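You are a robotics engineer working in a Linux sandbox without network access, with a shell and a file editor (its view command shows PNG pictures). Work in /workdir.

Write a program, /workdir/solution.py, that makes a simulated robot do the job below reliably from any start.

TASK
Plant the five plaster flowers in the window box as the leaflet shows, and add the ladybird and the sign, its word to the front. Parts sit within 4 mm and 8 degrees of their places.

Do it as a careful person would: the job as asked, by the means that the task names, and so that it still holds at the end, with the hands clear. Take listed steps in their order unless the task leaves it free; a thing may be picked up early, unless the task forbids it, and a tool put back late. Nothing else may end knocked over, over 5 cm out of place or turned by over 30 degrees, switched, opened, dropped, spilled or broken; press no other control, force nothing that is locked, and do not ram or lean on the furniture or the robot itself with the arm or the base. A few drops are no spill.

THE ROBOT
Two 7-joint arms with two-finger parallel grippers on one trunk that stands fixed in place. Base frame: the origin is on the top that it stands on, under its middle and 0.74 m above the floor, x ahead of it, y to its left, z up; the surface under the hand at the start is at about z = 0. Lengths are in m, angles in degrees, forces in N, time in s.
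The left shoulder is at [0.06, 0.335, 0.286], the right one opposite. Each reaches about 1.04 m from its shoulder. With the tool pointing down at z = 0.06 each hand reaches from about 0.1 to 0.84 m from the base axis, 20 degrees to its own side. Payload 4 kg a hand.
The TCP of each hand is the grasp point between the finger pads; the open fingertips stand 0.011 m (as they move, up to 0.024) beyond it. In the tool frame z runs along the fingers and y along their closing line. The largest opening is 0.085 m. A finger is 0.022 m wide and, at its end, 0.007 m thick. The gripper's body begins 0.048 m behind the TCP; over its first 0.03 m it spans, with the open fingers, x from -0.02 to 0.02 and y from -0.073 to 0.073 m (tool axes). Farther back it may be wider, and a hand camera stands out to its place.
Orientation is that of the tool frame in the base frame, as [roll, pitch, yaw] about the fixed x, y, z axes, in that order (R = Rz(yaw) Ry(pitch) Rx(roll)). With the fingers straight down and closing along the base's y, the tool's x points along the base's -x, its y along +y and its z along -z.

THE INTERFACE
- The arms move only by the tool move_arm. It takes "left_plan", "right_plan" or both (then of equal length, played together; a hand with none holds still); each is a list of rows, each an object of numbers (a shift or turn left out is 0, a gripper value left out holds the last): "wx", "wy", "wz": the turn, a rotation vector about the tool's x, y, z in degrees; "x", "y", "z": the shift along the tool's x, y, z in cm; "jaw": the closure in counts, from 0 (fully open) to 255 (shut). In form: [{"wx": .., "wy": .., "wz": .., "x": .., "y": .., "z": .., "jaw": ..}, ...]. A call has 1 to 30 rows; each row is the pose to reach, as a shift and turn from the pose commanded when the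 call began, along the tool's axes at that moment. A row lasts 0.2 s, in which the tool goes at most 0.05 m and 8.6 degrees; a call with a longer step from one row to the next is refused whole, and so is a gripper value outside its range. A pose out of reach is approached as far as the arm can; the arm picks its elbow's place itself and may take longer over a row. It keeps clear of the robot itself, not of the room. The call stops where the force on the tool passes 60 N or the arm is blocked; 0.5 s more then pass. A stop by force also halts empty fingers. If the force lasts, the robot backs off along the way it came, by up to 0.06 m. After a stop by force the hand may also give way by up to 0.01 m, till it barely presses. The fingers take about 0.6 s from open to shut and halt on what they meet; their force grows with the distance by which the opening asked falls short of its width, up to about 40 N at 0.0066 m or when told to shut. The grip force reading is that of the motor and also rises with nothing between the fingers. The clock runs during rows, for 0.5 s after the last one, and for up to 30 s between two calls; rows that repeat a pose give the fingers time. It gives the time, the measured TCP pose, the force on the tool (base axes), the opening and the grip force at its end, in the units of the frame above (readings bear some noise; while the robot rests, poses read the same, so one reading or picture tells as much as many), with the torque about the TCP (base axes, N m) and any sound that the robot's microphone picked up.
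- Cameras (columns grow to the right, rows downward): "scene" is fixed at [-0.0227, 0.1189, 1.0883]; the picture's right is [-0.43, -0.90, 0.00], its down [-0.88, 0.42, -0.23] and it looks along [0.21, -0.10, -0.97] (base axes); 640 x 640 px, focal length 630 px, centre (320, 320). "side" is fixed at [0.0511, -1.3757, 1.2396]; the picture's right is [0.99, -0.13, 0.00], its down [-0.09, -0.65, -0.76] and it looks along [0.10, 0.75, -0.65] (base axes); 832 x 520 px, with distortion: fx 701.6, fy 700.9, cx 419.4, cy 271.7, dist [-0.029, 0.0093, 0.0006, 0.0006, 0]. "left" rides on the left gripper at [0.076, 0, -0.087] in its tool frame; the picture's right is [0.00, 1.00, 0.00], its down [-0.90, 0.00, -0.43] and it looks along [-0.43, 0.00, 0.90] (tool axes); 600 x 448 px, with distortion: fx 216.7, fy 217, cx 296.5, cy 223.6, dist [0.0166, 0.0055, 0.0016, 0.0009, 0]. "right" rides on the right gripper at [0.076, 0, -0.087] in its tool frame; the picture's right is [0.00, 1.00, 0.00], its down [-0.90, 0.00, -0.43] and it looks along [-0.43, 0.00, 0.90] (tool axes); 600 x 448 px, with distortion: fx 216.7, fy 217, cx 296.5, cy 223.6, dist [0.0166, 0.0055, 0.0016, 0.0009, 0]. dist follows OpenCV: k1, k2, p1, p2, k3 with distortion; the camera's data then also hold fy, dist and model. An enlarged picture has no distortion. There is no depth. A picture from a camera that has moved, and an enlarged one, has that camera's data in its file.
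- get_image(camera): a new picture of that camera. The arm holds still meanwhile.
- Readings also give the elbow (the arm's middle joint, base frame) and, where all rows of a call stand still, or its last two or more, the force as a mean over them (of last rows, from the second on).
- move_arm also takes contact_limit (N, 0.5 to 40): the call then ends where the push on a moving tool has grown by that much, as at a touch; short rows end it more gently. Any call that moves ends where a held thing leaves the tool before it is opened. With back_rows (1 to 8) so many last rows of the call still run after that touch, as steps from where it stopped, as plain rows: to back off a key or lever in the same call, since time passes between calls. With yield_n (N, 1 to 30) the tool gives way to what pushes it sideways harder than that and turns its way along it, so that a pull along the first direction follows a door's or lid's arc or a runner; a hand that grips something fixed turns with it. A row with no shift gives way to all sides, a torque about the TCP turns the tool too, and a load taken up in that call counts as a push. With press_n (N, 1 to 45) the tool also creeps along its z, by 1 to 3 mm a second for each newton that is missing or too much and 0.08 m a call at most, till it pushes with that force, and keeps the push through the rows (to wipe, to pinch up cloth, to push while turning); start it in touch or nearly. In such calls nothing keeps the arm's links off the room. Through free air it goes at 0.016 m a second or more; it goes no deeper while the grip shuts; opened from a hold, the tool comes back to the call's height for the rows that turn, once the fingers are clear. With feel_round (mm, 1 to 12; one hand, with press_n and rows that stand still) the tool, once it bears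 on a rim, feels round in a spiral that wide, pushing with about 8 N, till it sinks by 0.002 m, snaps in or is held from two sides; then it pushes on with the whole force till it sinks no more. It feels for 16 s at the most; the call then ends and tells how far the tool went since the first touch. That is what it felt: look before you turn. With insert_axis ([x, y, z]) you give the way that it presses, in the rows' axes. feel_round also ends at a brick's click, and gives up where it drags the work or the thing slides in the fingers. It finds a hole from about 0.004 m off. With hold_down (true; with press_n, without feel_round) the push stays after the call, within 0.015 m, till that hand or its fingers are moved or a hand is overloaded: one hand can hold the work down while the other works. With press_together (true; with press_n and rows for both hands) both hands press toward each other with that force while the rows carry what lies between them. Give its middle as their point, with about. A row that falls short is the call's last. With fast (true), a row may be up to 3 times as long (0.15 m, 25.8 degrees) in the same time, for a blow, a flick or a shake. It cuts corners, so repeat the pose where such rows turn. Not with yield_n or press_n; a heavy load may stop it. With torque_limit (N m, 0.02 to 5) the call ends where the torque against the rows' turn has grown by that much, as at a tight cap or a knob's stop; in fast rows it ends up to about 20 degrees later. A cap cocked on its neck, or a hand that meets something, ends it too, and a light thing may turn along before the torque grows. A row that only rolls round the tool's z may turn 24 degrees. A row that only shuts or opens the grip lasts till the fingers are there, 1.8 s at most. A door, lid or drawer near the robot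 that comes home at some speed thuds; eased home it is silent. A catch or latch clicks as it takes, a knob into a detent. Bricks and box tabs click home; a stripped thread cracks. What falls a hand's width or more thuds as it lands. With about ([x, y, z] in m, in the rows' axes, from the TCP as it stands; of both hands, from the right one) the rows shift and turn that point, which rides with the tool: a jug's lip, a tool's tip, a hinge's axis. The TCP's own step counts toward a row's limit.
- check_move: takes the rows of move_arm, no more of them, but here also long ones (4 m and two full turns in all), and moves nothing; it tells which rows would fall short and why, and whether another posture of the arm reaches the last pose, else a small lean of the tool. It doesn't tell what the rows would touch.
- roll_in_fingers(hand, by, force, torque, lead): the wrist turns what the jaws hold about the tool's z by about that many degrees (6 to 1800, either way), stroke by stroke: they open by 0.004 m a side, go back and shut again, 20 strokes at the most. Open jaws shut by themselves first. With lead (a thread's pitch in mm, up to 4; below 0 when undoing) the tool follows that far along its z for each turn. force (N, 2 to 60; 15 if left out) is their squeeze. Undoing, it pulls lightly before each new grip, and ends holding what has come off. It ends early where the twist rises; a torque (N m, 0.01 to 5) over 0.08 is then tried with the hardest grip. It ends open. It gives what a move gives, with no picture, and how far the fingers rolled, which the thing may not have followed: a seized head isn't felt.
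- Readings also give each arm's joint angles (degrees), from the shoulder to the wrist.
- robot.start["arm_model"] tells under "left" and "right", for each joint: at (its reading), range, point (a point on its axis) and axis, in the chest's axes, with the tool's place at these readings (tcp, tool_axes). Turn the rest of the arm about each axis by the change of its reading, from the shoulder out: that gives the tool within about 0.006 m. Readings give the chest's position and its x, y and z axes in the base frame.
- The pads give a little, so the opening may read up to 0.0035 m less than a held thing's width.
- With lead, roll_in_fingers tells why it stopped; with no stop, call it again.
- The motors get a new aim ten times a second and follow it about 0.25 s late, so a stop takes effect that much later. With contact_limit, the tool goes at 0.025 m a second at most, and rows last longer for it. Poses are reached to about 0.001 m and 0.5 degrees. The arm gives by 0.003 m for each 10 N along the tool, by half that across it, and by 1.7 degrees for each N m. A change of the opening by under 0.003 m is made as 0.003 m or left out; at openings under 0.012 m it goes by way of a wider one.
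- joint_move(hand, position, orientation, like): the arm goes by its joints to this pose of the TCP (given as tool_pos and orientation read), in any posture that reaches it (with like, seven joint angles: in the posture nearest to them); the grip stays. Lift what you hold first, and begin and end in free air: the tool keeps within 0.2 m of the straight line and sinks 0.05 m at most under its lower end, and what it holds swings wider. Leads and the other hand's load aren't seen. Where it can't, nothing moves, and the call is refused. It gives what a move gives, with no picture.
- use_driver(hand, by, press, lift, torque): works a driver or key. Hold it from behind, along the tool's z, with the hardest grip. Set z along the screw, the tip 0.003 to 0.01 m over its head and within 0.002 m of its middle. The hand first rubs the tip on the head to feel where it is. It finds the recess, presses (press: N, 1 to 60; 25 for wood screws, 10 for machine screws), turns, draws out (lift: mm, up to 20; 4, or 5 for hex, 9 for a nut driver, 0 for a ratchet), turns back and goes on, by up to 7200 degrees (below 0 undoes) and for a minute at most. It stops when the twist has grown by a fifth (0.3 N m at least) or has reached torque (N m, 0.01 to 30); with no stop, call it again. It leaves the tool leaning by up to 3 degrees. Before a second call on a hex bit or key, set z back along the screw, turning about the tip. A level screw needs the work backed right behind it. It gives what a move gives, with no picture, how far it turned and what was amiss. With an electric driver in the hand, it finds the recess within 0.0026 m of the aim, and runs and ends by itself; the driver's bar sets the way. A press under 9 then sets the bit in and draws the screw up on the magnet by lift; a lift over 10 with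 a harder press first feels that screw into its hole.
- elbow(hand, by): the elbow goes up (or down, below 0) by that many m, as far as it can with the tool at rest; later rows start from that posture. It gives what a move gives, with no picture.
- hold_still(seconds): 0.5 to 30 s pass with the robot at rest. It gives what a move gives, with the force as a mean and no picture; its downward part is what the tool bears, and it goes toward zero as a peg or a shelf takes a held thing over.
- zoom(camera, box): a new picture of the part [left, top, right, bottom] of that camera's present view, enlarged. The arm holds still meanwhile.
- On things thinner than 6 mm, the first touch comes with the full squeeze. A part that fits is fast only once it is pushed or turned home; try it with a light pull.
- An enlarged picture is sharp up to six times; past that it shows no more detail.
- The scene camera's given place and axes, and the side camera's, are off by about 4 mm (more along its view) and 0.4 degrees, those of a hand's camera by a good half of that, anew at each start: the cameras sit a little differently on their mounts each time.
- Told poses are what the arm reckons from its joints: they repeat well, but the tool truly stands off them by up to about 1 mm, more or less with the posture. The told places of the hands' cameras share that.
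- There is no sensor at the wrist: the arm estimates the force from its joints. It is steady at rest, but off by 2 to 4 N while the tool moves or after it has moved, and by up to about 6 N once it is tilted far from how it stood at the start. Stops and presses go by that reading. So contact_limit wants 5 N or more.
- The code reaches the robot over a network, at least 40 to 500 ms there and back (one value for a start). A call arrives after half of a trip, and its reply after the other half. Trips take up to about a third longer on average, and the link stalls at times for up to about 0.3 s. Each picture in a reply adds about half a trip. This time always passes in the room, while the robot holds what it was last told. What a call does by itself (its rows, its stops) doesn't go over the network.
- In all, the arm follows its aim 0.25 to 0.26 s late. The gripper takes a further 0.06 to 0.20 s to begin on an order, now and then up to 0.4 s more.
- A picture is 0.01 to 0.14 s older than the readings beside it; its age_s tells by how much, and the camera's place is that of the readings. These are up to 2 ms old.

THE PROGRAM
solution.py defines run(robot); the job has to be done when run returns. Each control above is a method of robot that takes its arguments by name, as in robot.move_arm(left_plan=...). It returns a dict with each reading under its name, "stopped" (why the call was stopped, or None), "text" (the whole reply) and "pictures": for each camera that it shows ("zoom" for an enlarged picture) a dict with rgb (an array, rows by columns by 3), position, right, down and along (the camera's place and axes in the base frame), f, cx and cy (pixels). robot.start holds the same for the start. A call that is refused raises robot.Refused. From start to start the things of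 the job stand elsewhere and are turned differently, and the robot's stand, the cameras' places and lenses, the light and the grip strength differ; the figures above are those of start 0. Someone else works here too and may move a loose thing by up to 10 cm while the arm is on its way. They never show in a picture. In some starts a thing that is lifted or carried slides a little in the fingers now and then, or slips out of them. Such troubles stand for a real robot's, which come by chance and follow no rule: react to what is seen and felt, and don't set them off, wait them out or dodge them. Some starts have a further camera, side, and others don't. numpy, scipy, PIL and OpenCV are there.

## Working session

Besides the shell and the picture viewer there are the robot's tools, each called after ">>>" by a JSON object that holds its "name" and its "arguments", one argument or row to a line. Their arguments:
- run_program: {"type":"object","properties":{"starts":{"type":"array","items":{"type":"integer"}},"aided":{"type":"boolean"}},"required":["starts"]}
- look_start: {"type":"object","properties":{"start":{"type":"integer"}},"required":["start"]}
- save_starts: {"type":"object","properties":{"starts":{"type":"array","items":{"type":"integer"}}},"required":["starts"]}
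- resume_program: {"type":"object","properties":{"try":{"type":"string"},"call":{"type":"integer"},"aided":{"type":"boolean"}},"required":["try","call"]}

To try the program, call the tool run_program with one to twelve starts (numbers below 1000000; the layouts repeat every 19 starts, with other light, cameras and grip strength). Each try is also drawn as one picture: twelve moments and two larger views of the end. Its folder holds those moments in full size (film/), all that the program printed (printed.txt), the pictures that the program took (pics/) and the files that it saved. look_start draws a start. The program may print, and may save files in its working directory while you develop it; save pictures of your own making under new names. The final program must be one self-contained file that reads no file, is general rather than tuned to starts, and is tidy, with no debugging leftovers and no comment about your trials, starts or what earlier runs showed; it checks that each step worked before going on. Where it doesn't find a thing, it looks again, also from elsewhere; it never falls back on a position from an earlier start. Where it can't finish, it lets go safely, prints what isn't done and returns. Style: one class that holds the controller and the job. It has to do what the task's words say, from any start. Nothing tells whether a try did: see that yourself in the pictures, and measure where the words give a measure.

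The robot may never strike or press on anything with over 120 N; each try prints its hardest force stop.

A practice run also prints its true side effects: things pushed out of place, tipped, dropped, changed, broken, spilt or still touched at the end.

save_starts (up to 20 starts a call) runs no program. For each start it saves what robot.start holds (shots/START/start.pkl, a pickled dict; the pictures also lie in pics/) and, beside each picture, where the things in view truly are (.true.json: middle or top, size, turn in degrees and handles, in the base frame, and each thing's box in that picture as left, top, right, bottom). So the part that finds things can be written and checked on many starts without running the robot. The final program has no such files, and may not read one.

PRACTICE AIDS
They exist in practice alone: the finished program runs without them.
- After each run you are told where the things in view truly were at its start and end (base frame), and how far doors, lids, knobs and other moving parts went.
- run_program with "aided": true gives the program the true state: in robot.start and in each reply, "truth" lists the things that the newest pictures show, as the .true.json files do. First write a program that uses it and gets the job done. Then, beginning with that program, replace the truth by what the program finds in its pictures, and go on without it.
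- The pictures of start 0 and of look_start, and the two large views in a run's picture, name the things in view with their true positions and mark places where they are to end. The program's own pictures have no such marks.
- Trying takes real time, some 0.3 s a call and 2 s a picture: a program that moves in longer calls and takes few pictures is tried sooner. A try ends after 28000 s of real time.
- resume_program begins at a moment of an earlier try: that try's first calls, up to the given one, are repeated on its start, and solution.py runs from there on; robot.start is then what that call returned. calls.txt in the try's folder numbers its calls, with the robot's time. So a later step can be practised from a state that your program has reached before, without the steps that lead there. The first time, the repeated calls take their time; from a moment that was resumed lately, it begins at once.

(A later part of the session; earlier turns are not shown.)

```bash
cd /workdir && sh_() { awk -v a=$2 -v b=$3 '$1>=a && $1<=b' runs/$1/log.txt | sed 's/ q \[[^]]*\]//; s/  */ /g' | grep -v " mv \| jm " | cut -c1-175; echo; }; sh_ 020_start5 241 305;  sh_ 020_start15 64 76; sh_ 020_start7 233 241
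```

```text
 242 498.9 measure leaf pair True [-26.5 166.9 -0.0 y87.2 lean0.0] (-1.0 -0.1 0.0 | 0.0 0.0 -0.0) [1.0, 1.0, 1.0, 0.28]
 243 500.1 jaw r [-26.5 167.7 97.6] [-179.9, 0.0, -107.9] F [0.0, -0.2, 0.8] w 34.8 0.0
 244 503.9 feel r [-26.4 166.6 27.3] [-179.9, 0.0, -107.9] F [-0.5, 1.1, 0.9] w 34.8 0.0
 245 505.1 jaw r [-26.4 166.6 27.3] [-179.9, 0.0, -107.9] F [-0.5, 1.1, 1.0] w 0.0 30.7
 246 506.3 jaw r [-26.4 166.7 27.3] [-179.9, 0.0, -107.9] F [-0.6, 1.2, 0.9] w 34.8 0.0
 248 508.6 ** leaf pair: the fingers did not get hold of it
 248 508.6 plan 1.81 ('right', '[-26.5 166.9 27.4 y-107.8 lean0.0]', 'w 21 tight 1.46')
 250 510.0 measure leaf pair False [-26.5 166.9 -0.0 y87.2 lean0.0] (0.0 0.0 0.0 | 0.0 0.0 0.0) [0.0, 0.0, 0.0, 0.0]
 252 510.0 scan right ['leaf pair[43.8 179.3 0.0 y85.6 lean0.0]'] missing []
 252 510.0 ** leaf pair: it is not where it was
 252 510.0 plan 0.35 ('right', '[43.8 179.3 27.4 y-109.4 lean0.0]', 'w 21 tight 0.00')
 256 516.1 measure leaf pair True [44.3 179.2 0.0 y85.8 lean0.0] (-0.0 -0.6 0.0 | 0.0 0.0 0.2) [1.0, 1.0, 1.0, 0.29]
 257 517.3 jaw r [ 44. 179.2 97.3] [-179.9, 0.0, -109.2] F [-1.2, -0.1, 1.3] w 34.8 0.0
 258 521.2 feel r [ 44.2 178.7 27.2] [-179.9, 0.0, -109.2] F [-1.0, 0.6, 2.3] w 34.8 0.0
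 259 522.2 jaw r [ 44.2 178.8 27.4] [-179.9, 0.0, -109.2] F [-0.7, 0.8, 2.4] w 20.8 38.0
 261 524.6 plan 0.17 ('right', '[258.2 126.2 95.0 y114.0 lean0.2]', 'w 21 tight 0.05')
 265 533.7 loose leaf pair (0.6 0.1 0.7 | 0.2 -0.7 5.8) 0.93
 265 533.7 load (-0.9 0.2 -0.1 | -0.0 -0.1 -5.7) tool axes (-1.0 0.1 -0.1 | -0.0 0.1 -5.7) [0.93, 0.93, 0.93, 0.93, 0.93]
 265 533.7 place [258.2 125.9 67.6 y-52.6 lean0.1] planter [242.1 5.5 0.0 y-87.6 lean0.0] rel (-0.2 -1.0 -0.7 | -0.0 0.1 0.0) [0.84]
 266 537.4 feel r [258.7 125.2 135.3] [180.0, -0.2, 117.8] F [-0.1, -0.7, 1.3] w 20.8 37.3
 267 542.3 feel r [259.3 126. 95.4] [180.0, -0.2, 117.8] F [-0.5, -0.8, 1.5] w 20.8 37.8 stopped in row 21 (right hand): TOUCH
 267 542.3 LOWER True off (-0.0 1.1 0.3 | 0.0 -0.1 -0.3) early 0.0
 269 542.3 spot planter True [241.6 5.3 -0.0 y-87.6 lean0.0]
 269 542.3 stands True [0.29, 0.79, 0.8, 0.81, 0.78]
 270 544.8 jaw r [259.3 126. 95.3] [180.0, -0.2, 117.8] F [-0.5, -0.6, 0.6] w 34.8 0.2
 273 547.8 measure leaf pair True [258.8 126.3 67.6 y-53.0 lean0.1] (0.1 0.7 -0.0 | -0.0 -0.0 -0.3) [0.98, 0.99, 0.98, 0.3]
 273 547.8 done leaf pair (0.0 0.3 -0.7 | -0.0 0.1 -0.3)
 273 547.8 ===== leaf pair x 120 cpu 36
 273 547.8 plan 4.06 ('right', '[24.4 -217.2 27.5 y173.5 lean45.0]', 'w 21 tight 0.26')
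 277 556.6 measure leaf pair True [43.3 -219.7 -0.0 y8.2 lean0.0] (-0.0 -0.4 0.0 | 0.0 0.0 -0.3) [0.99, 0.99, 1.0, 0.39]
 278 557.9 jaw r [ -17.2 -212.7 79.8] [179.8, 44.8, 173.5] F [-1.3, 0.5, 1.3] w 34.8 0.0
 279 561.7 feel r [ 24.7 -217.4 27.5] [179.8, 44.9, 173.0] F [-1.2, -0.7, 1.1] w 34.8 0.1
 280 562.9 jaw r [ 25.1 -217.6 28. ] [179.9, 45.1, 173.0] F [-0.6, -0.5, 2.8] w 16.0 38.3
 281 564.0 jaw r [ 24.2 -217.5 27.8] [179.9, 45.1, 173.0] F [-1.1, 0.1, -0.1] w 35.2 0.1
 283 566.4 ** leaf pair: the fingers did not get hold of it
 283 566.4 plan 4.05 ('right', '[24.5 -217.4 27.5 y173.2 lean45.0]', 'w 21 tight 0.24')
 285 567.7 measure leaf pair True [46.8 -220.3 -0.0 y-7.7 lean0.0] (3.4 -1.1 0.0 | 0.0 0.0 -15.9) [1.0, 1.0, 1.0, 1.0]
 285 567.7 ** leaf pair: it lies otherwise than was thought
 285 567.7 plan 3.94 ('right', '[29.3 -212.9 27.5 y157.3 lean45.0]', 'w 21 tight 0.40')
 289 573.9 measure leaf pair True [46.8 -219.7 -0.0 y-7.9 lean0.0] (-0.1 0.6 0.0 | 0.0 0.0 -0.1) [1.0, 1.0, 1.0, 0.39]
 290 575.3 jaw r [ -10.1 -196.4 79.6] [179.7, 44.9, 157.4] F [-0.8, 0.6, 0.3] w 35.2 0.0
 291 579.1 feel r [ 29.5 -212.4 27.7] [179.8, 44.9, 156.9] F [-1.0, -0.1, 1.0] w 35.2 0.0
 292 580.7 jaw r [ 29.5 -212.4 27.7] [179.8, 44.9, 156.9] F [-1.0, 0.1, 1.2] w 16.0 38.1
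 293 581.7 jaw r [ 29.5 -212.5 27.7] [179.8, 44.9, 156.9] F [-1.0, -0.1, 1.2] w 35.5 0.1
 295 584.2 ** leaf pair: the fingers did not get hold of it
 295 584.2 plan 4.00 ('right', '[29.3 -212.3 27.5 y157.1 lean45.0]', 'w 21 tight 0.47')
 297 585.5 measure leaf pair True [51.9 -222.1 -0.0 y-23.1 lean0.0] (5.3 -1.7 0.0 | 0.0 0.0 -15.2) [0.99, 0.98, 1.0, 0.99]
 297 585.5 ** leaf pair: it lies otherwise than was thought
 297 585.5 plan 2.92 ('left', '[47.6 -218.8 28.9 y141.9 lean15.0]', 'w 21 tight 1.74')
 304 609.1 measure leaf pair True [52.8 -222.6 -0.0 y-22.9 lean0.0] (1.0 -0.0 0.0 | 0.0 0.0 0.2) [1.0, 1.0, 1.0, 0.3]
 305 610.5 jaw l [ 35.4 -208.9 97.4] [-179.9, 15.1, 142.2] F [0.3, -0.5, 1.9] w 35.5 0.3

 67 171.3 loose sign (-1.4 -0.3 1.5 | -0.2 0.6 -0.0) 0.95
 67 171.3 load (0.5 0.1 -0.1 | -0.1 0.0 -0.0) tool axes (0.2 0.5 -0.0 | 0.0 -0.1 -0.0) [0.88]
 67 171.3 place None planter [351.9 74.7 0.0 y95.9 lean0.0] rel None [0.39]
 68 171.3 spot planter False [351.9 74.7 0.0 y95.9 lean0.0]
 69 171.3 spot planter True [352.9 74.0 -0.0 y95.9 lean0.0]
 69 171.3 ** sign: its place is not where it was
 69 171.3 plan 0.27 ('left', '[393.2 17.4 65.2 y6.0 lean14.9]', 'w 64 tight 0.25')
 71 177.0 loose sign (-1.4 0.1 1.6 | -0.1 0.6 -0.1) 0.96
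 71 177.0 load (0.0 -0.1 -0.0 | -0.2 0.0 0.0) tool axes (0.1 0.0 -0.0 | 0.0 -0.2 0.0) [0.87]
 71 177.0 place [395.6 19.1 29.2 y96.2 lean0.0] planter [353.3 74.8 0.0 y96.2 lean0.0] rel (1.0 -0.8 0.2 | 0.0 -0.0 0.3) [0.41]
 72 181.2 feel l [393.9 18.4 81.5] [-179.9, -14.9, 5.9] F [0.6, 0.8, 1.6] w 63.7 22.6
 73 184.8 feel l [393.9 18.4 65.9] [-179.9, -14.9, 5.9] F [-0.9, 0.8, 1.4] w 63.7 22.6 stopped in row 14 (left hand): TOUCH
 73 184.8 LOWER True off (0.1 -0.0 0.5 | -0.2 -0.0 -0.3) early 0.0
 75 184.8 spot planter True [352.9 74.0 -0.0 y95.9 lean0.0]
 75 184.8 stands True [0.28, 0.99, 0.08, 0.06, 0.21, 0.06]
 76 188.8 jaw l [394. 18.3 65.8] [-179.9, -14.9, 5.9] F [-0.5, 0.8, 1.0] w 77.5 0.1

 233 452.8 loose leaf pair (-1.7 0.3 1.5 | 0.1 -1.5 2.0) 0.77
 233 452.8 load (0.7 0.2 0.2 | 0.4 -0.5 -2.0) tool axes (0.4 -0.3 0.0 | 0.0 0.4 -2.1) [0.77]
 233 452.8 place [292.3 110.0 68.1 y122.3 lean0.3] planter [312.3 47.8 0.0 y87.3 lean0.0] rel (1.6 0.0 -0.2 | 0.2 -0.3 0.0) [0.91]
 234 456.2 feel r [290.9 114.5 163.5] [-179.0, 14.2, 109.3] F [1.6, -0.3, -1.8] w 20.6 22.9
 235 461.1 feel r [290.4 115.1 100.9] [-179.0, 14.2, 109.3] F [0.0, -0.5, -1.9] w 20.6 23.0
 236 463.0 feel r [291.1 115.9 96.7] [-179.0, 14.2, 109.3] F [0.9, -0.6, 0.2] w 20.6 23.2 stopped in row 7 (right hand): TOUCH
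 236 463.0 LOWER True off (-0.5 0.8 -0.0 | -0.1 0.2 -0.3) early 0.0
 237 463.0 stands True [0.64]
 238 464.3 jaw r [291. 115.9 96.5] [-179.0, 14.2, 109.3] F [0.7, -0.4, -1.1] w 35.3 0.0
 241 467.5 measure leaf pair True [291.5 111.0 68.1 y121.7 lean0.3] (1.2 0.1 0.0 | 0.0 -0.0 -0.6) [0.82, 0.82, 0.82, 0.39]
 241 467.5 done leaf pair (2.8 0.1 -0.2 | 0.2 -0.3 -0.6)
 241 467.5 ===== leaf pair x -120 cpu 30
 241 467.5 plan 1.15 ('right', '[127.8 213.2 28.9 y180.0 lean15.0]', 'w 21 tight 0.32')
```

```bash
cd /workdir && ls && wc -l src/*.py && cat src/a_base.py src/b_shapes.py
```

```text
a1.py
a2.py
a3.py
a4.py
a5.py
a6.py
a7.py
build.py
cal.pkl
cal14.pkl
e1.py
e2.py
e3.py
e4.py
e5.py
e6.py
e7.py
f1.txt
f2.txt
fake.py
grid.py
heads.pkl
ikfit.py
lady.pkl
lg.sh
log.txt
m1.py
m10.py
m11.py
m12.py
m13.py
m14.py
m15.py
m2.py
m3.py
m4.py
m5.py
m6.py
m7.py
m8.py
m9.py
mont.py
off.py
pics
plan.pkl
runs
shots
show.py
solution.py
src
st1.py
st2.py
start0
t1.py
t2.py
t3.py
t4.py
tab.py
v
vis.py
xlib.py
   92 src/a_base.py
  116 src/b_shapes.py
  294 src/c_vision.py
  168 src/d_arm.py
  611 src/e_job.py
   94 src/z_dev.py
 1375 total
"""Plant the plaster window box: ladybird and sign, then stems, leaf pairs and flower heads.

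The hand cameras are calibrated on the box's rings. Every part is found by its colour, located by
fitting a solid model to its outline, measured again in the fingers together with its seat, and
checked after it has been let go. Lengths are in metres, except in the models (millimetres).
"""
from types import SimpleNamespace

import cv2
import numpy as np
from scipy.interpolate import CubicSpline
from scipy.ndimage import binary_erosion, gaussian_filter1d
from scipy.spatial import cKDTree
from scipy.spatial.distance import cdist
from scipy.spatial.transform import Rotation

MM = 1e-3
DEG = np.pi / 180
UP = np.array([0.0, 0.0, 1.0])
HANDS = ('left', 'right')
CRUISE = 0.185    # the height at which hand and load pass over everything that is planted
SPARE = 0.014     # how much wider than a part the jaws open
ENTRY = 0.005     # how far above its seat's mouth a part is lined up
HINTS = [(0, 0), (0, 0), (1.2, 0), (-1.2, 0), (0, 1), (0, -1)]    # where to aim after so many misses, in mm along the tool's x and y
# Where a hand can look from: a spot and the headings of its camera's side.
LOOKOUTS = [('right', 0.3, -0.05, (0, -90, 180, 90)), ('right', 0.42, -0.3, (45, 135, -90)), ('left', 0.3, 0.1, (0, 90, 180, -90)),
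            ('left', 0.36, 0.3, (0, -45, 180)), ('right', 0.12, -0.07, (45, 135)), ('left', 0.12, 0.07, (-45, -135)),
            ('right', 0.25, -0.52, (0, -90)), ('left', 0.28, 0.5, (0, 45))]
inv, norm = np.linalg.inv, np.linalg.norm


# ---------------------------------------------------------------- frames

def frame(x=0.0, y=0.0, z=0.0, yaw=0.0, pitch=0.0, roll=0.0):
    pose = np.eye(4)
    pose[:3, :3] = Rotation.from_euler('xyz', [roll, pitch, yaw], degrees=True).as_matrix()
    pose[:3, 3] = x, y, z
    return pose


def nudge(change):
    """The frame for a shift and a rotation vector, six numbers in all."""
    pose = np.eye(4)
    pose[:3, :3] = cv2.Rodrigues(np.array(change[3:6], float))[0]
    pose[:3, 3] = change[:3]
    return pose


def gap(start, end):
    """The shift and rotation vector from one frame to another, in the axes of the first."""
    step = inv(start) @ end
    return np.r_[step[:3, 3], Rotation.from_matrix(step[:3, :3]).as_rotvec()]


def carry(pose, points):
    return np.asarray(points) @ pose[:3, :3].T + pose[:3, 3]


def raised(pose, height):
    return frame(z=height) @ pose


def heading(pose):
    return np.arctan2(pose[1, 0], pose[0, 0]) / DEG


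def close(first, second, distance, angle):
    change = gap(first, second)
    return norm(change[:3]) < distance and norm(change[3:]) < angle * DEG


def nearest(poses, to):
    """The pose that is turned least against another."""
    return max(poses, key=lambda pose: np.trace(pose[:3, :3].T @ to[:3, :3]))


def halfway(start, end):
    return start @ nudge(gap(start, end) / 2)


def line(start, end, step):
    """Poses along the straight way from one to another, without the first."""
    change = gap(start, end)
    count = int(max(norm(change[:3]) / step, norm(change[3:]) / (6 * DEG))) + 1
    return [start @ nudge(change * k / count) for k in range(1, count + 1)]


def wrap(angle, period=360):
    return (angle + period / 2) % period - period / 2


# ---------------------------------------------------------------- models

def circle(radius, x=0.0, y=0.0):
    turn = np.arange(24) * 15 * DEG
    return np.c_[x + radius * np.cos(turn), y + radius * np.sin(turn)]


def oblong(length, width, x=0.0, y=0.0):
    return np.array([[1, 1], [-1, 1], [-1, -1], [1, -1]]) * [length / 2, width / 2] + [x, y]


def all_round(values):
    """Values at equal angles, smoothly refined to one every six degrees."""
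    values = list(values)
    return CubicSpline(np.linspace(0, 60, len(values) + 1), values + values[:1], bc_type='periodic')(np.arange(60))


def rosette(radii, fold=1):
    """A smooth outline from radii at equal angles, repeated fold times round the origin."""
    turn = np.arange(60) * 6 * DEG
    return all_round(list(radii) * fold)[:, None] * np.c_[np.cos(turn), np.sin(turn)]


def loft(material, outline, *levels):
    """An outline drawn up through levels, each a height or a (height, scale)."""
    levels = [level if isinstance(level, tuple) else (level, 1) for level in levels]
    return material, MM * np.array([np.c_[outline * scale, np.full(len(outline), z)] for z, scale in levels])


def thicken(rings, axis):
    """Put points between those of a loft, so that none is over 5 mm from the next."""
    rings = np.moveaxis(rings, axis, 0)
    rings = np.concatenate([rings, rings[:1]]) if axis else rings
    rows = [np.linspace(a, b, int(norm(a - b, axis=1).max() / 0.005) + 1, endpoint=False) for a, b in zip(rings, rings[1:])]
    return np.moveaxis(np.concatenate(rows + [rings[-1:]]), 0, axis)


def solid(*pieces):
    """Lofts listed from the bottom up, with points all over their sides."""
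    skin = np.vstack([thicken(thicken(rings, 0), 1).reshape(-1, 3) for _, rings in pieces])
    return SimpleNamespace(pieces=pieces, skin=skin, middle=(skin.min(0) + skin.max(0)) / 2)


def moved(shape, pose):
    """The pieces of a solid, set at a pose."""
    return [(material, carry(pose, rings)) for material, rings in shape.pieces]


def kind(name, colour, fold, pivot, reach, *pieces, foot=()):
    """A sort of part. It looks the same fold times in a turn, and is gripped at the height pivot with the
    fingertips reaching that much farther. Its foot is hidden while it stands in a socket."""
    return SimpleNamespace(name=name, colour=colour, fold=fold, pivot=pivot * MM, reach=reach * MM,
                           shape=solid(*foot, *pieces), shown=solid(*pieces))


def head(name, colour, fold, radii, *levels):
    return kind(name, colour, fold, 16, 9, loft('green', circle(12.4), (0, .92), 1, 11),
                loft(colour, rosette(radii, fold), 11, *levels))


def stem(name, length):
    return kind(name, 'green', 24, length - 13, 15, loft('green', circle(5), 27, 42.3), loft('green', circle(8), 42.3, 52.3),
                loft('green', circle(5), 52.3, length - 2, (length, .66)), foot=[loft('green', circle(5), (0, .8), 1, 27)])


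DAISY = [21.0, 20.8, 20.2, 18.3, 16.0, 15.0, 16.0, 18.3, 20.2, 20.8]
YELLOW = head('yellow daisy', 'yellow', 6, DAISY, 19, (21.7, .843))
PINK = head('pink daisy', 'pink', 6, DAISY, 19, (21.7, .843))
STAR = head('blue star', 'blue', 5, [15.0, 16.5, 19.2, 21.7, 19.2, 16.5, 15.0, 14.0, 13.5, 13.3, 13.5, 14.0], 20, (21.3, .927))
ROSE = head('red rose', 'red', 1,
            [18.1, 17.5, 17.2, 17.5, 18.3, 19.6, 21.0, 21.6, 21.6, 20.8, 19.3, 16.6, 15.2, 17.1, 19.6,
             20.7, 21.4, 21.3, 20.5, 19.4, 18.3, 17.6, 17.2, 17.4, 18.1, 19.5, 21.3, 21.7, 20.6, 19.3], 19.5, (20.5, .97))
BUD_TOP = all_round([23.9, 21.7, 22.8, 22.3, 21.4, 23.4, 21.7, 21.1, 22.2, 23.3])
BUD = head('purple bud', 'purple', 1,
           [17.9, 18.0, 18.4, 19.1, 20.2, 21.4, 22.0, 20.8, 19.4, 18.5, 18.1, 18.1, 18.6, 19.5, 20.6,
            21.7, 22.0, 21.2, 19.3, 17.1, 15.1, 14.6, 15.6, 19.8, 23.9, 22.1, 20.1, 19.4, 19.0, 18.1], BUD_TOP - 1, (BUD_TOP, .97))
SHORT, MEDIUM, LONG = stem('short stem', 88), stem('medium stem', 114), stem('long stem', 140)
BLADE = np.array([[8, 5], [11, 6.9], [15, 8], [19, 7.8], [23, 6.2], [26, 3.5], [28.2, 0]])
BLADE = np.vstack([BLADE, BLADE[-2::-1] * [1, -1]])
LEAF = kind('leaf pair', 'green', 2, 8.5, 5.5, loft('green', circle(10.5), (0, .9), 1, 12.4, (13, .95)),
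            loft('green', BLADE, 6.7, 11.1), loft('green', -BLADE, 6.7, 11.1))
SHELL = rosette([15.4, 15.7, 16.4, 16.9, 17.5, 17.0, 17.0, 18.1, 17.1, 16.2, 15.3, 15.2, 15.5, 16.0, 16.5, 16.9, 16.3, 15.7, 15.4, 15.2])
DOTS = [(2.3, -6.2, 5.3), (2.6, -6.8, -3.8), (2.6, 0.5, -8.3), (2.1, 5.6, 6.7), (2.1, 6.0, -1.2)]
LADYBIRD = kind('ladybird', 'red', 1, 10, 6, loft('black', SHELL, 0, 7), loft('red', SHELL, 7, 13, (15.3, .955), (18.5, .7)),
                *[loft('black', circle(*dot), 19.3) for dot in DOTS])
SIGN = kind('sign', 'white', 1, 28, 10,
            loft('white', oblong(63.6, 10), (11, (.843, .9)), (12.5, (.953, 1)), 16, 36, (39.5, (.953, 1)), (41, (.843, .9))),
            foot=[loft('white', oblong(49.6, 10), (0, (.98, .9)), 0.5, 11)])

ROW = [-120, -60, 0, 60, 120]
PLANTER = solid(loft('clay', oblong(299, 110.6), 0, 40.5), loft('soil', oblong(289, 100.6), 40),
                loft('clay', oblong(53.3, 13.5, -60, -36), 40),
                *[loft('ring', circle(11.15, x, 22), 40) for x in ROW], *[loft('hole', circle(6.6, x, 22), 40) for x in ROW])
PEG = solid(loft('white', circle(5), 0, 5, (6, .8)))
RACK = solid(loft('wood', oblong(140, 200), 0, 35))
POST = solid(loft('steel', circle(50), 0, 50), loft('steel', circle(32), 50, 80), loft('steel', oblong(180, 70, -20), 80, 100))

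# What stands in the rack, and where.
BAYS = [(kind, frame(x * MM, y * MM, z * MM)) for kind, x, y, z in [
    (LONG, -35, 72, 8), (MEDIUM, -35, 22, 8), (MEDIUM, 35, 72, 8), (SHORT, 35, 22, 8), (SHORT, 0, -23.3, 8), (SIGN, 0, -73.5, 24)]]


def leaflet():
    """The steps in their order: the part, its place in the planter, how deep it goes in or on, and what has to be there first."""
    def step(kind, x, y, z, depth, yaw=0, *needs):
        return SimpleNamespace(kind=kind, place=frame(x * MM, y * MM, z * MM, yaw), depth=depth * MM,
                               needs=needs, host=needs[0] if needs else None, part=None, misses=0)

    lengths = [88, 114, 140, 114, 88]
    stems = [step(kind, x, 22, 16, 24) for kind, x in zip([SHORT, MEDIUM, LONG, MEDIUM, SHORT], ROW)]
    leaves = [step(LEAF, ROW[k], 22, 68.3, lengths[k] - 52.3, 35, stems[k]) for k in range(5)]
    heads = [step(kind, ROW[k], 22, lengths[k] + 5, 11, 0, stems[k], leaves[k]) for k, kind in enumerate([YELLOW, BUD, ROSE, STAR, PINK])]
    return [step(LADYBIRD, 87.8, -29.6, 40, 6, -4.4), step(SIGN, -60, -36, 29, 11),
            *[each[k] for each in (stems, leaves) for k in (2, 1, 3, 0, 4)], *[heads[k] for k in (0, 4, 1, 3, 2)]]
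```

```bash
cd /workdir && cat src/c_vision.py
```

```text
# ---------------------------------------------------------------- pictures

# Each material is a stretch in the plane (share of red, share of blue), from light to shade.
COLOURS = {
    'table': (.305, .345, .270, .375), 'white': (.322, .342, .345, .315),
    'soil': (.362, .300, .390, .272), 'wood': (.395, .255, .440, .210),
    'clay': (.450, .240, .540, .165), 'red': (.550, .220, .730, .110),
    'yellow': (.430, .160, .520, .070), 'ring': (.335, .272, .340, .240),
    'green': (.268, .268, .280, .190), 'pink': (.385, .338, .430, .312),
    'purple': (.335, .410, .300, .480), 'blue': (.210, .460, .130, .550),
    'steel': (.318, .352, .290, .392)}
TABLE_TINT = np.exp([-0.27, 0.0, 0.01])


def colour_tables():
    """For each material, how surely each of 256 x 256 chromaticities belongs to it."""
    grid = (np.indices((256, 256)).reshape(2, -1).T + 0.5) / 256
    far = {}
    for name, ends in COLOURS.items():
        start, way = np.array(ends[:2]), np.subtract(ends[2:], ends[:2])
        far[name] = norm(grid - start - np.clip((grid - start) @ way / (way @ way), 0, 1)[:, None] * way, axis=1)
    return {name: np.float32(0.5 + 0.5 * np.tanh((np.min([far[o] for o in far if o != name], 0) - far[name]) / 0.016))
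            for name in far}


MEMBERSHIP = colour_tables()


def white_balance(rgb):
    """Channel gains that give the table top its usual tint."""
    hue, saturation, value = cv2.split(cv2.cvtColor(rgb, cv2.COLOR_RGB2HSV))
    table = (hue > 75) & (hue < 105) & (saturation > 30) & (value > 60)
    if table.mean() < 0.03:
        return np.ones(3)
    tint = np.median(rgb[table], axis=0)
    return TABLE_TINT * tint[1] / tint


def told_frame(picture):
    told = frame(*picture['position'])
    told[:3, :3] = Rotation.from_matrix(np.array([picture['right'], picture['down'], picture['along']]).T).as_matrix()
    return told


def make_view(picture, gains, told, mount):
    """A picture as a pinhole view. mount is the camera's true frame in its told frame."""
    rgb = np.ascontiguousarray(picture['rgb'], np.uint8)
    focal, centre = picture['f'], np.array([picture['cx'], picture['cy']]) - 0.5
    if picture.get('dist') is not None:
        lens = np.array([[focal, 0, centre[0]], [0, picture.get('fy', focal), centre[1]], [0, 0, 1]])
        pinhole = np.array([[focal, 0, centre[0]], [0, focal, centre[1]], [0, 0, 1]])
        rgb = cv2.undistort(rgb, lens, np.array(picture['dist'], float), None, pinhole)
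    light = cv2.GaussianBlur(np.float32(rgb * gains), (0, 0), 0.7) + 4
    share = np.uint16(255.99 * light / light.sum(2, keepdims=True))
    return SimpleNamespace(rgb=rgb, code=share[..., 0] * 256 + share[..., 2], focal=focal, centre=centre,
                           size=np.array(rgb.shape[1::-1]), told=told, pose=told @ mount, sure={})


def likeness(view, colour):
    """How surely each pixel shows that material, from 0 to 1."""
    if colour not in view.sure:
        view.sure[colour] = MEMBERSHIP[colour][view.code]
        if colour in ('white', 'table'):
            view.sure[colour] *= np.clip((view.rgb[..., 1] - np.float32(40)) / 20, 0, 1)
    return view.sure[colour]


def pixels(view, local):
    """Where points given in the camera's own frame fall in the picture."""
    return local[..., :2] / np.maximum(local[..., 2:], 1e-3) * view.focal + view.centre


def project(view, points):
    return pixels(view, carry(inv(view.pose), points))


def sight(view, spots):
    """The directions, in the camera's frame, in which these pixels look."""
    flat = (np.asarray(spots, float) - view.centre) / view.focal
    return np.concatenate([flat, np.ones(flat.shape[:-1] + (1,))], -1)


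def on_level(view, spots, height):
    ways = sight(view, spots) @ view.pose[:3, :3].T
    return view.pose[:3, 3] + ways * (height - view.pose[2, 3]) / ways[..., 2:]


def sample(image, spots, outside=0.0):
    spots = np.float32(spots)
    return cv2.remap(image, spots[..., 0], spots[..., 1], cv2.INTER_LINEAR, borderValue=outside)


def draw(view, shape, local, colour, corner, size, scale):
    """The visible area of one material of a solid, in a window of the picture."""
    canvas = np.zeros((int(size[1] * scale), int(size[0] * scale)), np.uint8)
    from_above = inv(local)[2, 3] > shape.middle[2]
    for material, rings in shape.pieces if from_above else shape.pieces[::-1]:
        spots = np.int32(np.round(np.clip((pixels(view, carry(local, rings)) - corner) * scale, -2e4, 2e4) * 16))
        after, value = np.roll(spots, 1, axis=1), int(material == colour)
        for ring in spots:
            cv2.fillPoly(canvas, [ring], value, shift=4)
        for side in np.stack([spots[:-1], after[:-1], after[1:], spots[1:]], 2).reshape(-1, 4, 2):
            cv2.fillConvexPoly(canvas, side, value, shift=4)
    return canvas


def window(view, shape, local, margin):
    """The corner and size of the part of the picture that holds a solid."""
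    spots = pixels(view, carry(local, shape.skin))
    low = np.clip(np.floor(spots.min(0) - margin), 0, view.size - 2).astype(int)
    return low, np.clip(np.ceil(spots.max(0) + margin), low + 2, view.size).astype(int) - low


def border(view, shape, local, colour):
    """Points on the predicted border of a material: pixels, outward normals, places on the solid."""
    corner, size = window(view, shape, local, 4)
    scale = float(np.clip(500 / size.max(), 1, 5))
    canvas = draw(view, shape, local, colour, corner, size, scale)
    spots, normals = [np.zeros((0, 2))], [np.zeros((0, 2))]
    for line in cv2.findContours(canvas, cv2.RETR_LIST, cv2.CHAIN_APPROX_NONE)[0]:
        if len(line) > 20:
            line = line[:, 0].astype(float)
            way = gaussian_filter1d(line, 3, axis=0, order=1, mode='wrap')[::4]
            spots.append(gaussian_filter1d(line, 1.5, axis=0, mode='wrap')[::4] / scale + corner)
            normals.append(way[:, ::-1] * [-1, 1] / (norm(way, axis=1, keepdims=True) + 1e-9))
    spots, normals = np.vstack(spots), np.vstack(normals)
    inside = ((spots > 4) & (spots < view.size - 5)).all(1)
    spots, normals, skin = spots[inside], normals[inside], carry(local, shape.skin)
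    depth = skin[cKDTree(pixels(view, skin)).query(spots)[1], 2]
    return spots, normals, carry(inv(local), sight(view, spots) * depth[:, None])


def find_edges(view, colour, spots, normals, reach):
    """How far along each normal the material really ends (pixels), and whether it ends there at all."""
    steps = np.arange(-2 * int(reach) - 10, 2 * int(reach) + 11) / 2
    lines = spots[:, None] + normals[:, None] * steps[:, None]
    sure = sample(likeness(view, colour), lines)
    slope = norm(gaussian_filter1d(sample(np.float32(view.rgb), lines), 1.5, axis=1, order=1), axis=2)[:, 5:-5]
    drop, steps = np.clip(sure[:, :-10] - sure[:, 10:], 0, 1), steps[5:-5]
    best = (slope * drop * np.exp(-(steps / (reach + 2)) ** 2)).argmax(1)
    weight = (slope * drop) ** 2 * (abs(steps - steps[best, None]) <= 2) + 1e-12
    rows = np.arange(len(spots))
    return weight @ steps / weight.sum(1), (drop[rows, best] > 0.3) & (slope[rows, best] > 1)


def refine(sights, places, spread, reach):
    """Fit numbers to the edges in pictures.

    sights lists (view, solid, material); places(numbers) gives each solid's frame in its camera;
    spread tells how far each number may lie from zero, reach how far off the edges may be at first.
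    Returns the numbers and, for each sight, the share of its border that was confirmed.
    A further number takes up how much thicker or thinner the light makes everything look.
    """
    spread = np.r_[spread, 0.15 * MM]
    scaled, noise = np.zeros(len(spread)), 0.25 * MM
    for reach in np.geomspace(reach, 0.7 * MM, 5):
        marks = []
        for (view, shape, colour), local in zip(sights, places((scaled * spread)[:-1])):
            spots, normals, anchors = border(view, shape, local, colour)
            grain = carry(local, anchors)[:, 2] / view.focal
            shift, found = np.zeros(0), np.zeros(0, bool)
            if len(spots):
                shift, found = find_edges(view, colour, spots, normals, max(reach / np.median(grain), 1))
            marks.append((view, anchors[found], normals[found], (spots + normals * shift[:, None])[found],
                          grain[found], len(spots)))

        def misses(values):
            return [((pixels(view, carry(local, anchors)) - edges) * normals).sum(1) * grain + values[-1] * spread[-1]
                    for (view, anchors, normals, edges, grain, _), local in zip(marks, places((values * spread)[:-1]))]

        for _ in range(3):
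            miss = np.concatenate(misses(scaled))
            slopes = np.array([np.concatenate(misses(scaled + step)) - miss for step in np.eye(len(spread)) * 1e-3]) / 1e-3
            weight = 1 / (1 + (miss / max(reach / 3, noise)) ** 2) ** 2 / noise ** 2
            weight *= min(1, 30 * len(sights) / max(len(miss), 1))
            scaled -= np.linalg.solve((slopes * weight) @ slopes.T + np.eye(len(spread)), (slopes * weight) @ miss + scaled)
    confirmed = [np.sum(abs(miss) < np.maximum(0.6 * MM, mark[4])) / max(mark[5], 1)
                 for miss, mark in zip(misses(scaled), marks)]
    return (scaled * spread)[:-1], confirmed


def fit(view, shape, colours, pose, spread, reach, about=None):
    """A solid's pose from its edges, and the confirmed share of them. spread is in the axes of about."""
    about = pose if about is None else about
    seen, rest = inv(view.pose) @ about, inv(about) @ pose
    change, shares = refine([(view, shape, colour) for colour in colours],
                            lambda values: [seen @ nudge(values) @ rest] * len(colours), spread, reach)
    return about @ nudge(change) @ rest, max(shares)


def in_sight(view, shape, pose):
    """The share of a solid that lies within the picture."""
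    spots = project(view, carry(pose, shape.skin))
    return ((spots > 2) & (spots < view.size - 3)).all(1).mean()


def overlap(view, shape, colours, pose, reach):
    """Slide a solid's outline over a picture by up to reach: how well it covers its colours at best, and its pose there."""
    local, middle = inv(view.pose) @ pose, carry(pose, shape.middle)
    distance = carry(local, shape.middle)[2]
    if distance < 0.03 or in_sight(view, shape, pose) < 0.3:
        return 0.0, pose
    size = window(view, shape, local, 2)[1]
    scale = min(2, 90 / size.max())
    halo, slack = int(0.2 * size.min() * scale) + 2, int(reach * view.focal / distance * scale)
    corner, size = window(view, shape, local, 2)
    corner, size, score = corner - halo / scale, size + 2 * halo / scale, 0
    for colour in colours:
        outline = draw(view, shape, local, colour, corner, size, scale)
        around = cv2.dilate(outline, cv2.getStructuringElement(cv2.MORPH_ELLIPSE, (2 * halo + 1,) * 2)) - outline
        area = cv2.warpAffine(likeness(view, colour), np.c_[np.eye(2) * scale, slack - corner * scale],
                              (outline.shape[1] + 2 * slack, outline.shape[0] + 2 * slack))
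        inside, outside = (cv2.matchTemplate(area, np.float32(mask), cv2.TM_CCORR) for mask in (outline, around))
        score = score + inside / (outline.sum() + outside + 1) / len(colours)
    _, best, _, spot = cv2.minMaxLoc(score)
    there = on_level(view, project(view, middle) + (np.array(spot) - slack) / scale, middle[2])
    return best, frame(*(there - middle)) @ pose


def recognise(view, shape, colours, pose, turns, reach):
    """Find a standing thing near a pose, turned by about one of turns: its pose, its overlap and the confirmed share of its edges."""
    def best_first(tries):
        return [pose for _, pose in sorted(tries, key=lambda found: -found[0])]

    span = np.ptp(shape.skin, axis=0).max()
    start = pose @ frame(*shape.middle * [1, 1, 0])
    tries = best_first(overlap(view, shape, colours, start @ frame(yaw=turn) @ inv(start) @ pose, reach) for turn in turns)
    results = []
    for pose in tries[:4]:
        pose = overlap(view, shape, colours, pose, span / 8)[1]
        pose, share = fit(view, shape, colours, pose, [.005, .005, 0, 0, 0, .15], 2 * MM + span / 50)
        results.append((pose, overlap(view, shape, colours, pose, 0)[0], share))
    return max(results, key=lambda result: result[1] + result[2] / 2)


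def patches(view, colour, height, least, most):
    """Patches of a colour whose area at that height lies within bounds: the middle of each, and how much table surrounds it."""
    count, labels, boxes, middles = cv2.connectedComponentsWithStats(np.uint8(likeness(view, colour) > 0.5))
    found = []
    for k in np.flatnonzero(boxes[1:, 4] > 20) + 1:
        middle, right, below = on_level(view, middles[k] + [[0, 0], [1, 0], [0, 1]], height)
        area = boxes[k, 4] * norm(np.cross(right - middle, below - middle))
        if least < area < most and carry(inv(view.pose), middle)[2] > 0 and norm(middle[:2] - [0.25, 0]) < 0.75:
            inner = cv2.dilate(np.uint8(labels == k), np.ones((7, 7)))
            found.append((middle, likeness(view, 'table')[cv2.dilate(inner, np.ones((7, 7))) > inner].mean()))
    return found


def lettering(view, pose):
    """The share of letters on that face of the sign which is turned to the camera, and whether it is taken for the front."""
    front = carry(inv(pose), view.pose[:3, 3])[1] < 0
    x, z = np.meshgrid(np.arange(-22, 22, 0.3), np.arange(20, 34, 0.3))
    face = sample(np.float32(view.rgb[..., 1]), project(view, carry(pose, MM * np.stack([x, 0 * x + (-5 if front else 5), z], -1))))
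    face = cv2.GaussianBlur(face, (0, 0), 1)
    return (face < 0.88 * cv2.morphologyEx(face, cv2.MORPH_CLOSE, np.ones((1, 13)))).mean(), front


def faces_away(view, pose):
    """Whether the sign's word is on the other face than this pose has it."""
    letters, front = lettering(view, pose)
    return (letters > 0.04) != front


GRID = np.stack(np.meshgrid(np.arange(-0.12, 0.84, 0.008), np.arange(-0.72, 0.76, 0.008),
                            np.arange(0, 0.27, 0.015), indexing='ij'), -1)


def seen_through(views):
    """Which points of GRID are known to be empty, because a camera sees the table through them."""
    empty = np.zeros(GRID.shape[:3], bool)
    for view in views:
        table = cv2.medianBlur(np.float32(likeness(view, 'table') > 0.7), 5)
        spots = np.clip(project(view, GRID), -9, 9999).reshape(len(GRID), -1, 2)
        empty |= sample(table, spots).reshape(empty.shape) > 0.9
    return empty


def table_ends(views):
    """The x and the y at which the table top ends, at the walls behind and on the left."""
    top = cv2.morphologyEx(np.uint8(seen_through(views)[..., 0]), cv2.MORPH_OPEN, np.ones((5, 5)))
    return GRID[top.sum(1) > 25][-1, 0, 0, 0], GRID[0, top.sum(0) > 25][-1, 0, 1]


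def other_things(views, known):
    """Points on whatever else may stand on the table. It is taken to be low in front and to lean back, like the leaflet."""
    filled = ~seen_through(views)
    ground = filled[..., 0] & (cKDTree(known[:, :2]).query(GRID[:, :, 0, :2])[0] > 0.016)
    ground = cv2.morphologyEx(np.uint8(ground), cv2.MORPH_OPEN, np.ones((3, 3))) > 0
    x = GRID[:, :, 0, 0]
    behind = x - np.maximum.accumulate(np.where(ground, x[0], x))
    filled &= ground[..., None] & (GRID[..., 2] < 0.05 + 2.5 * behind[..., None])
    return GRID[filled & ~binary_erosion(filled, border_value=1)]
```

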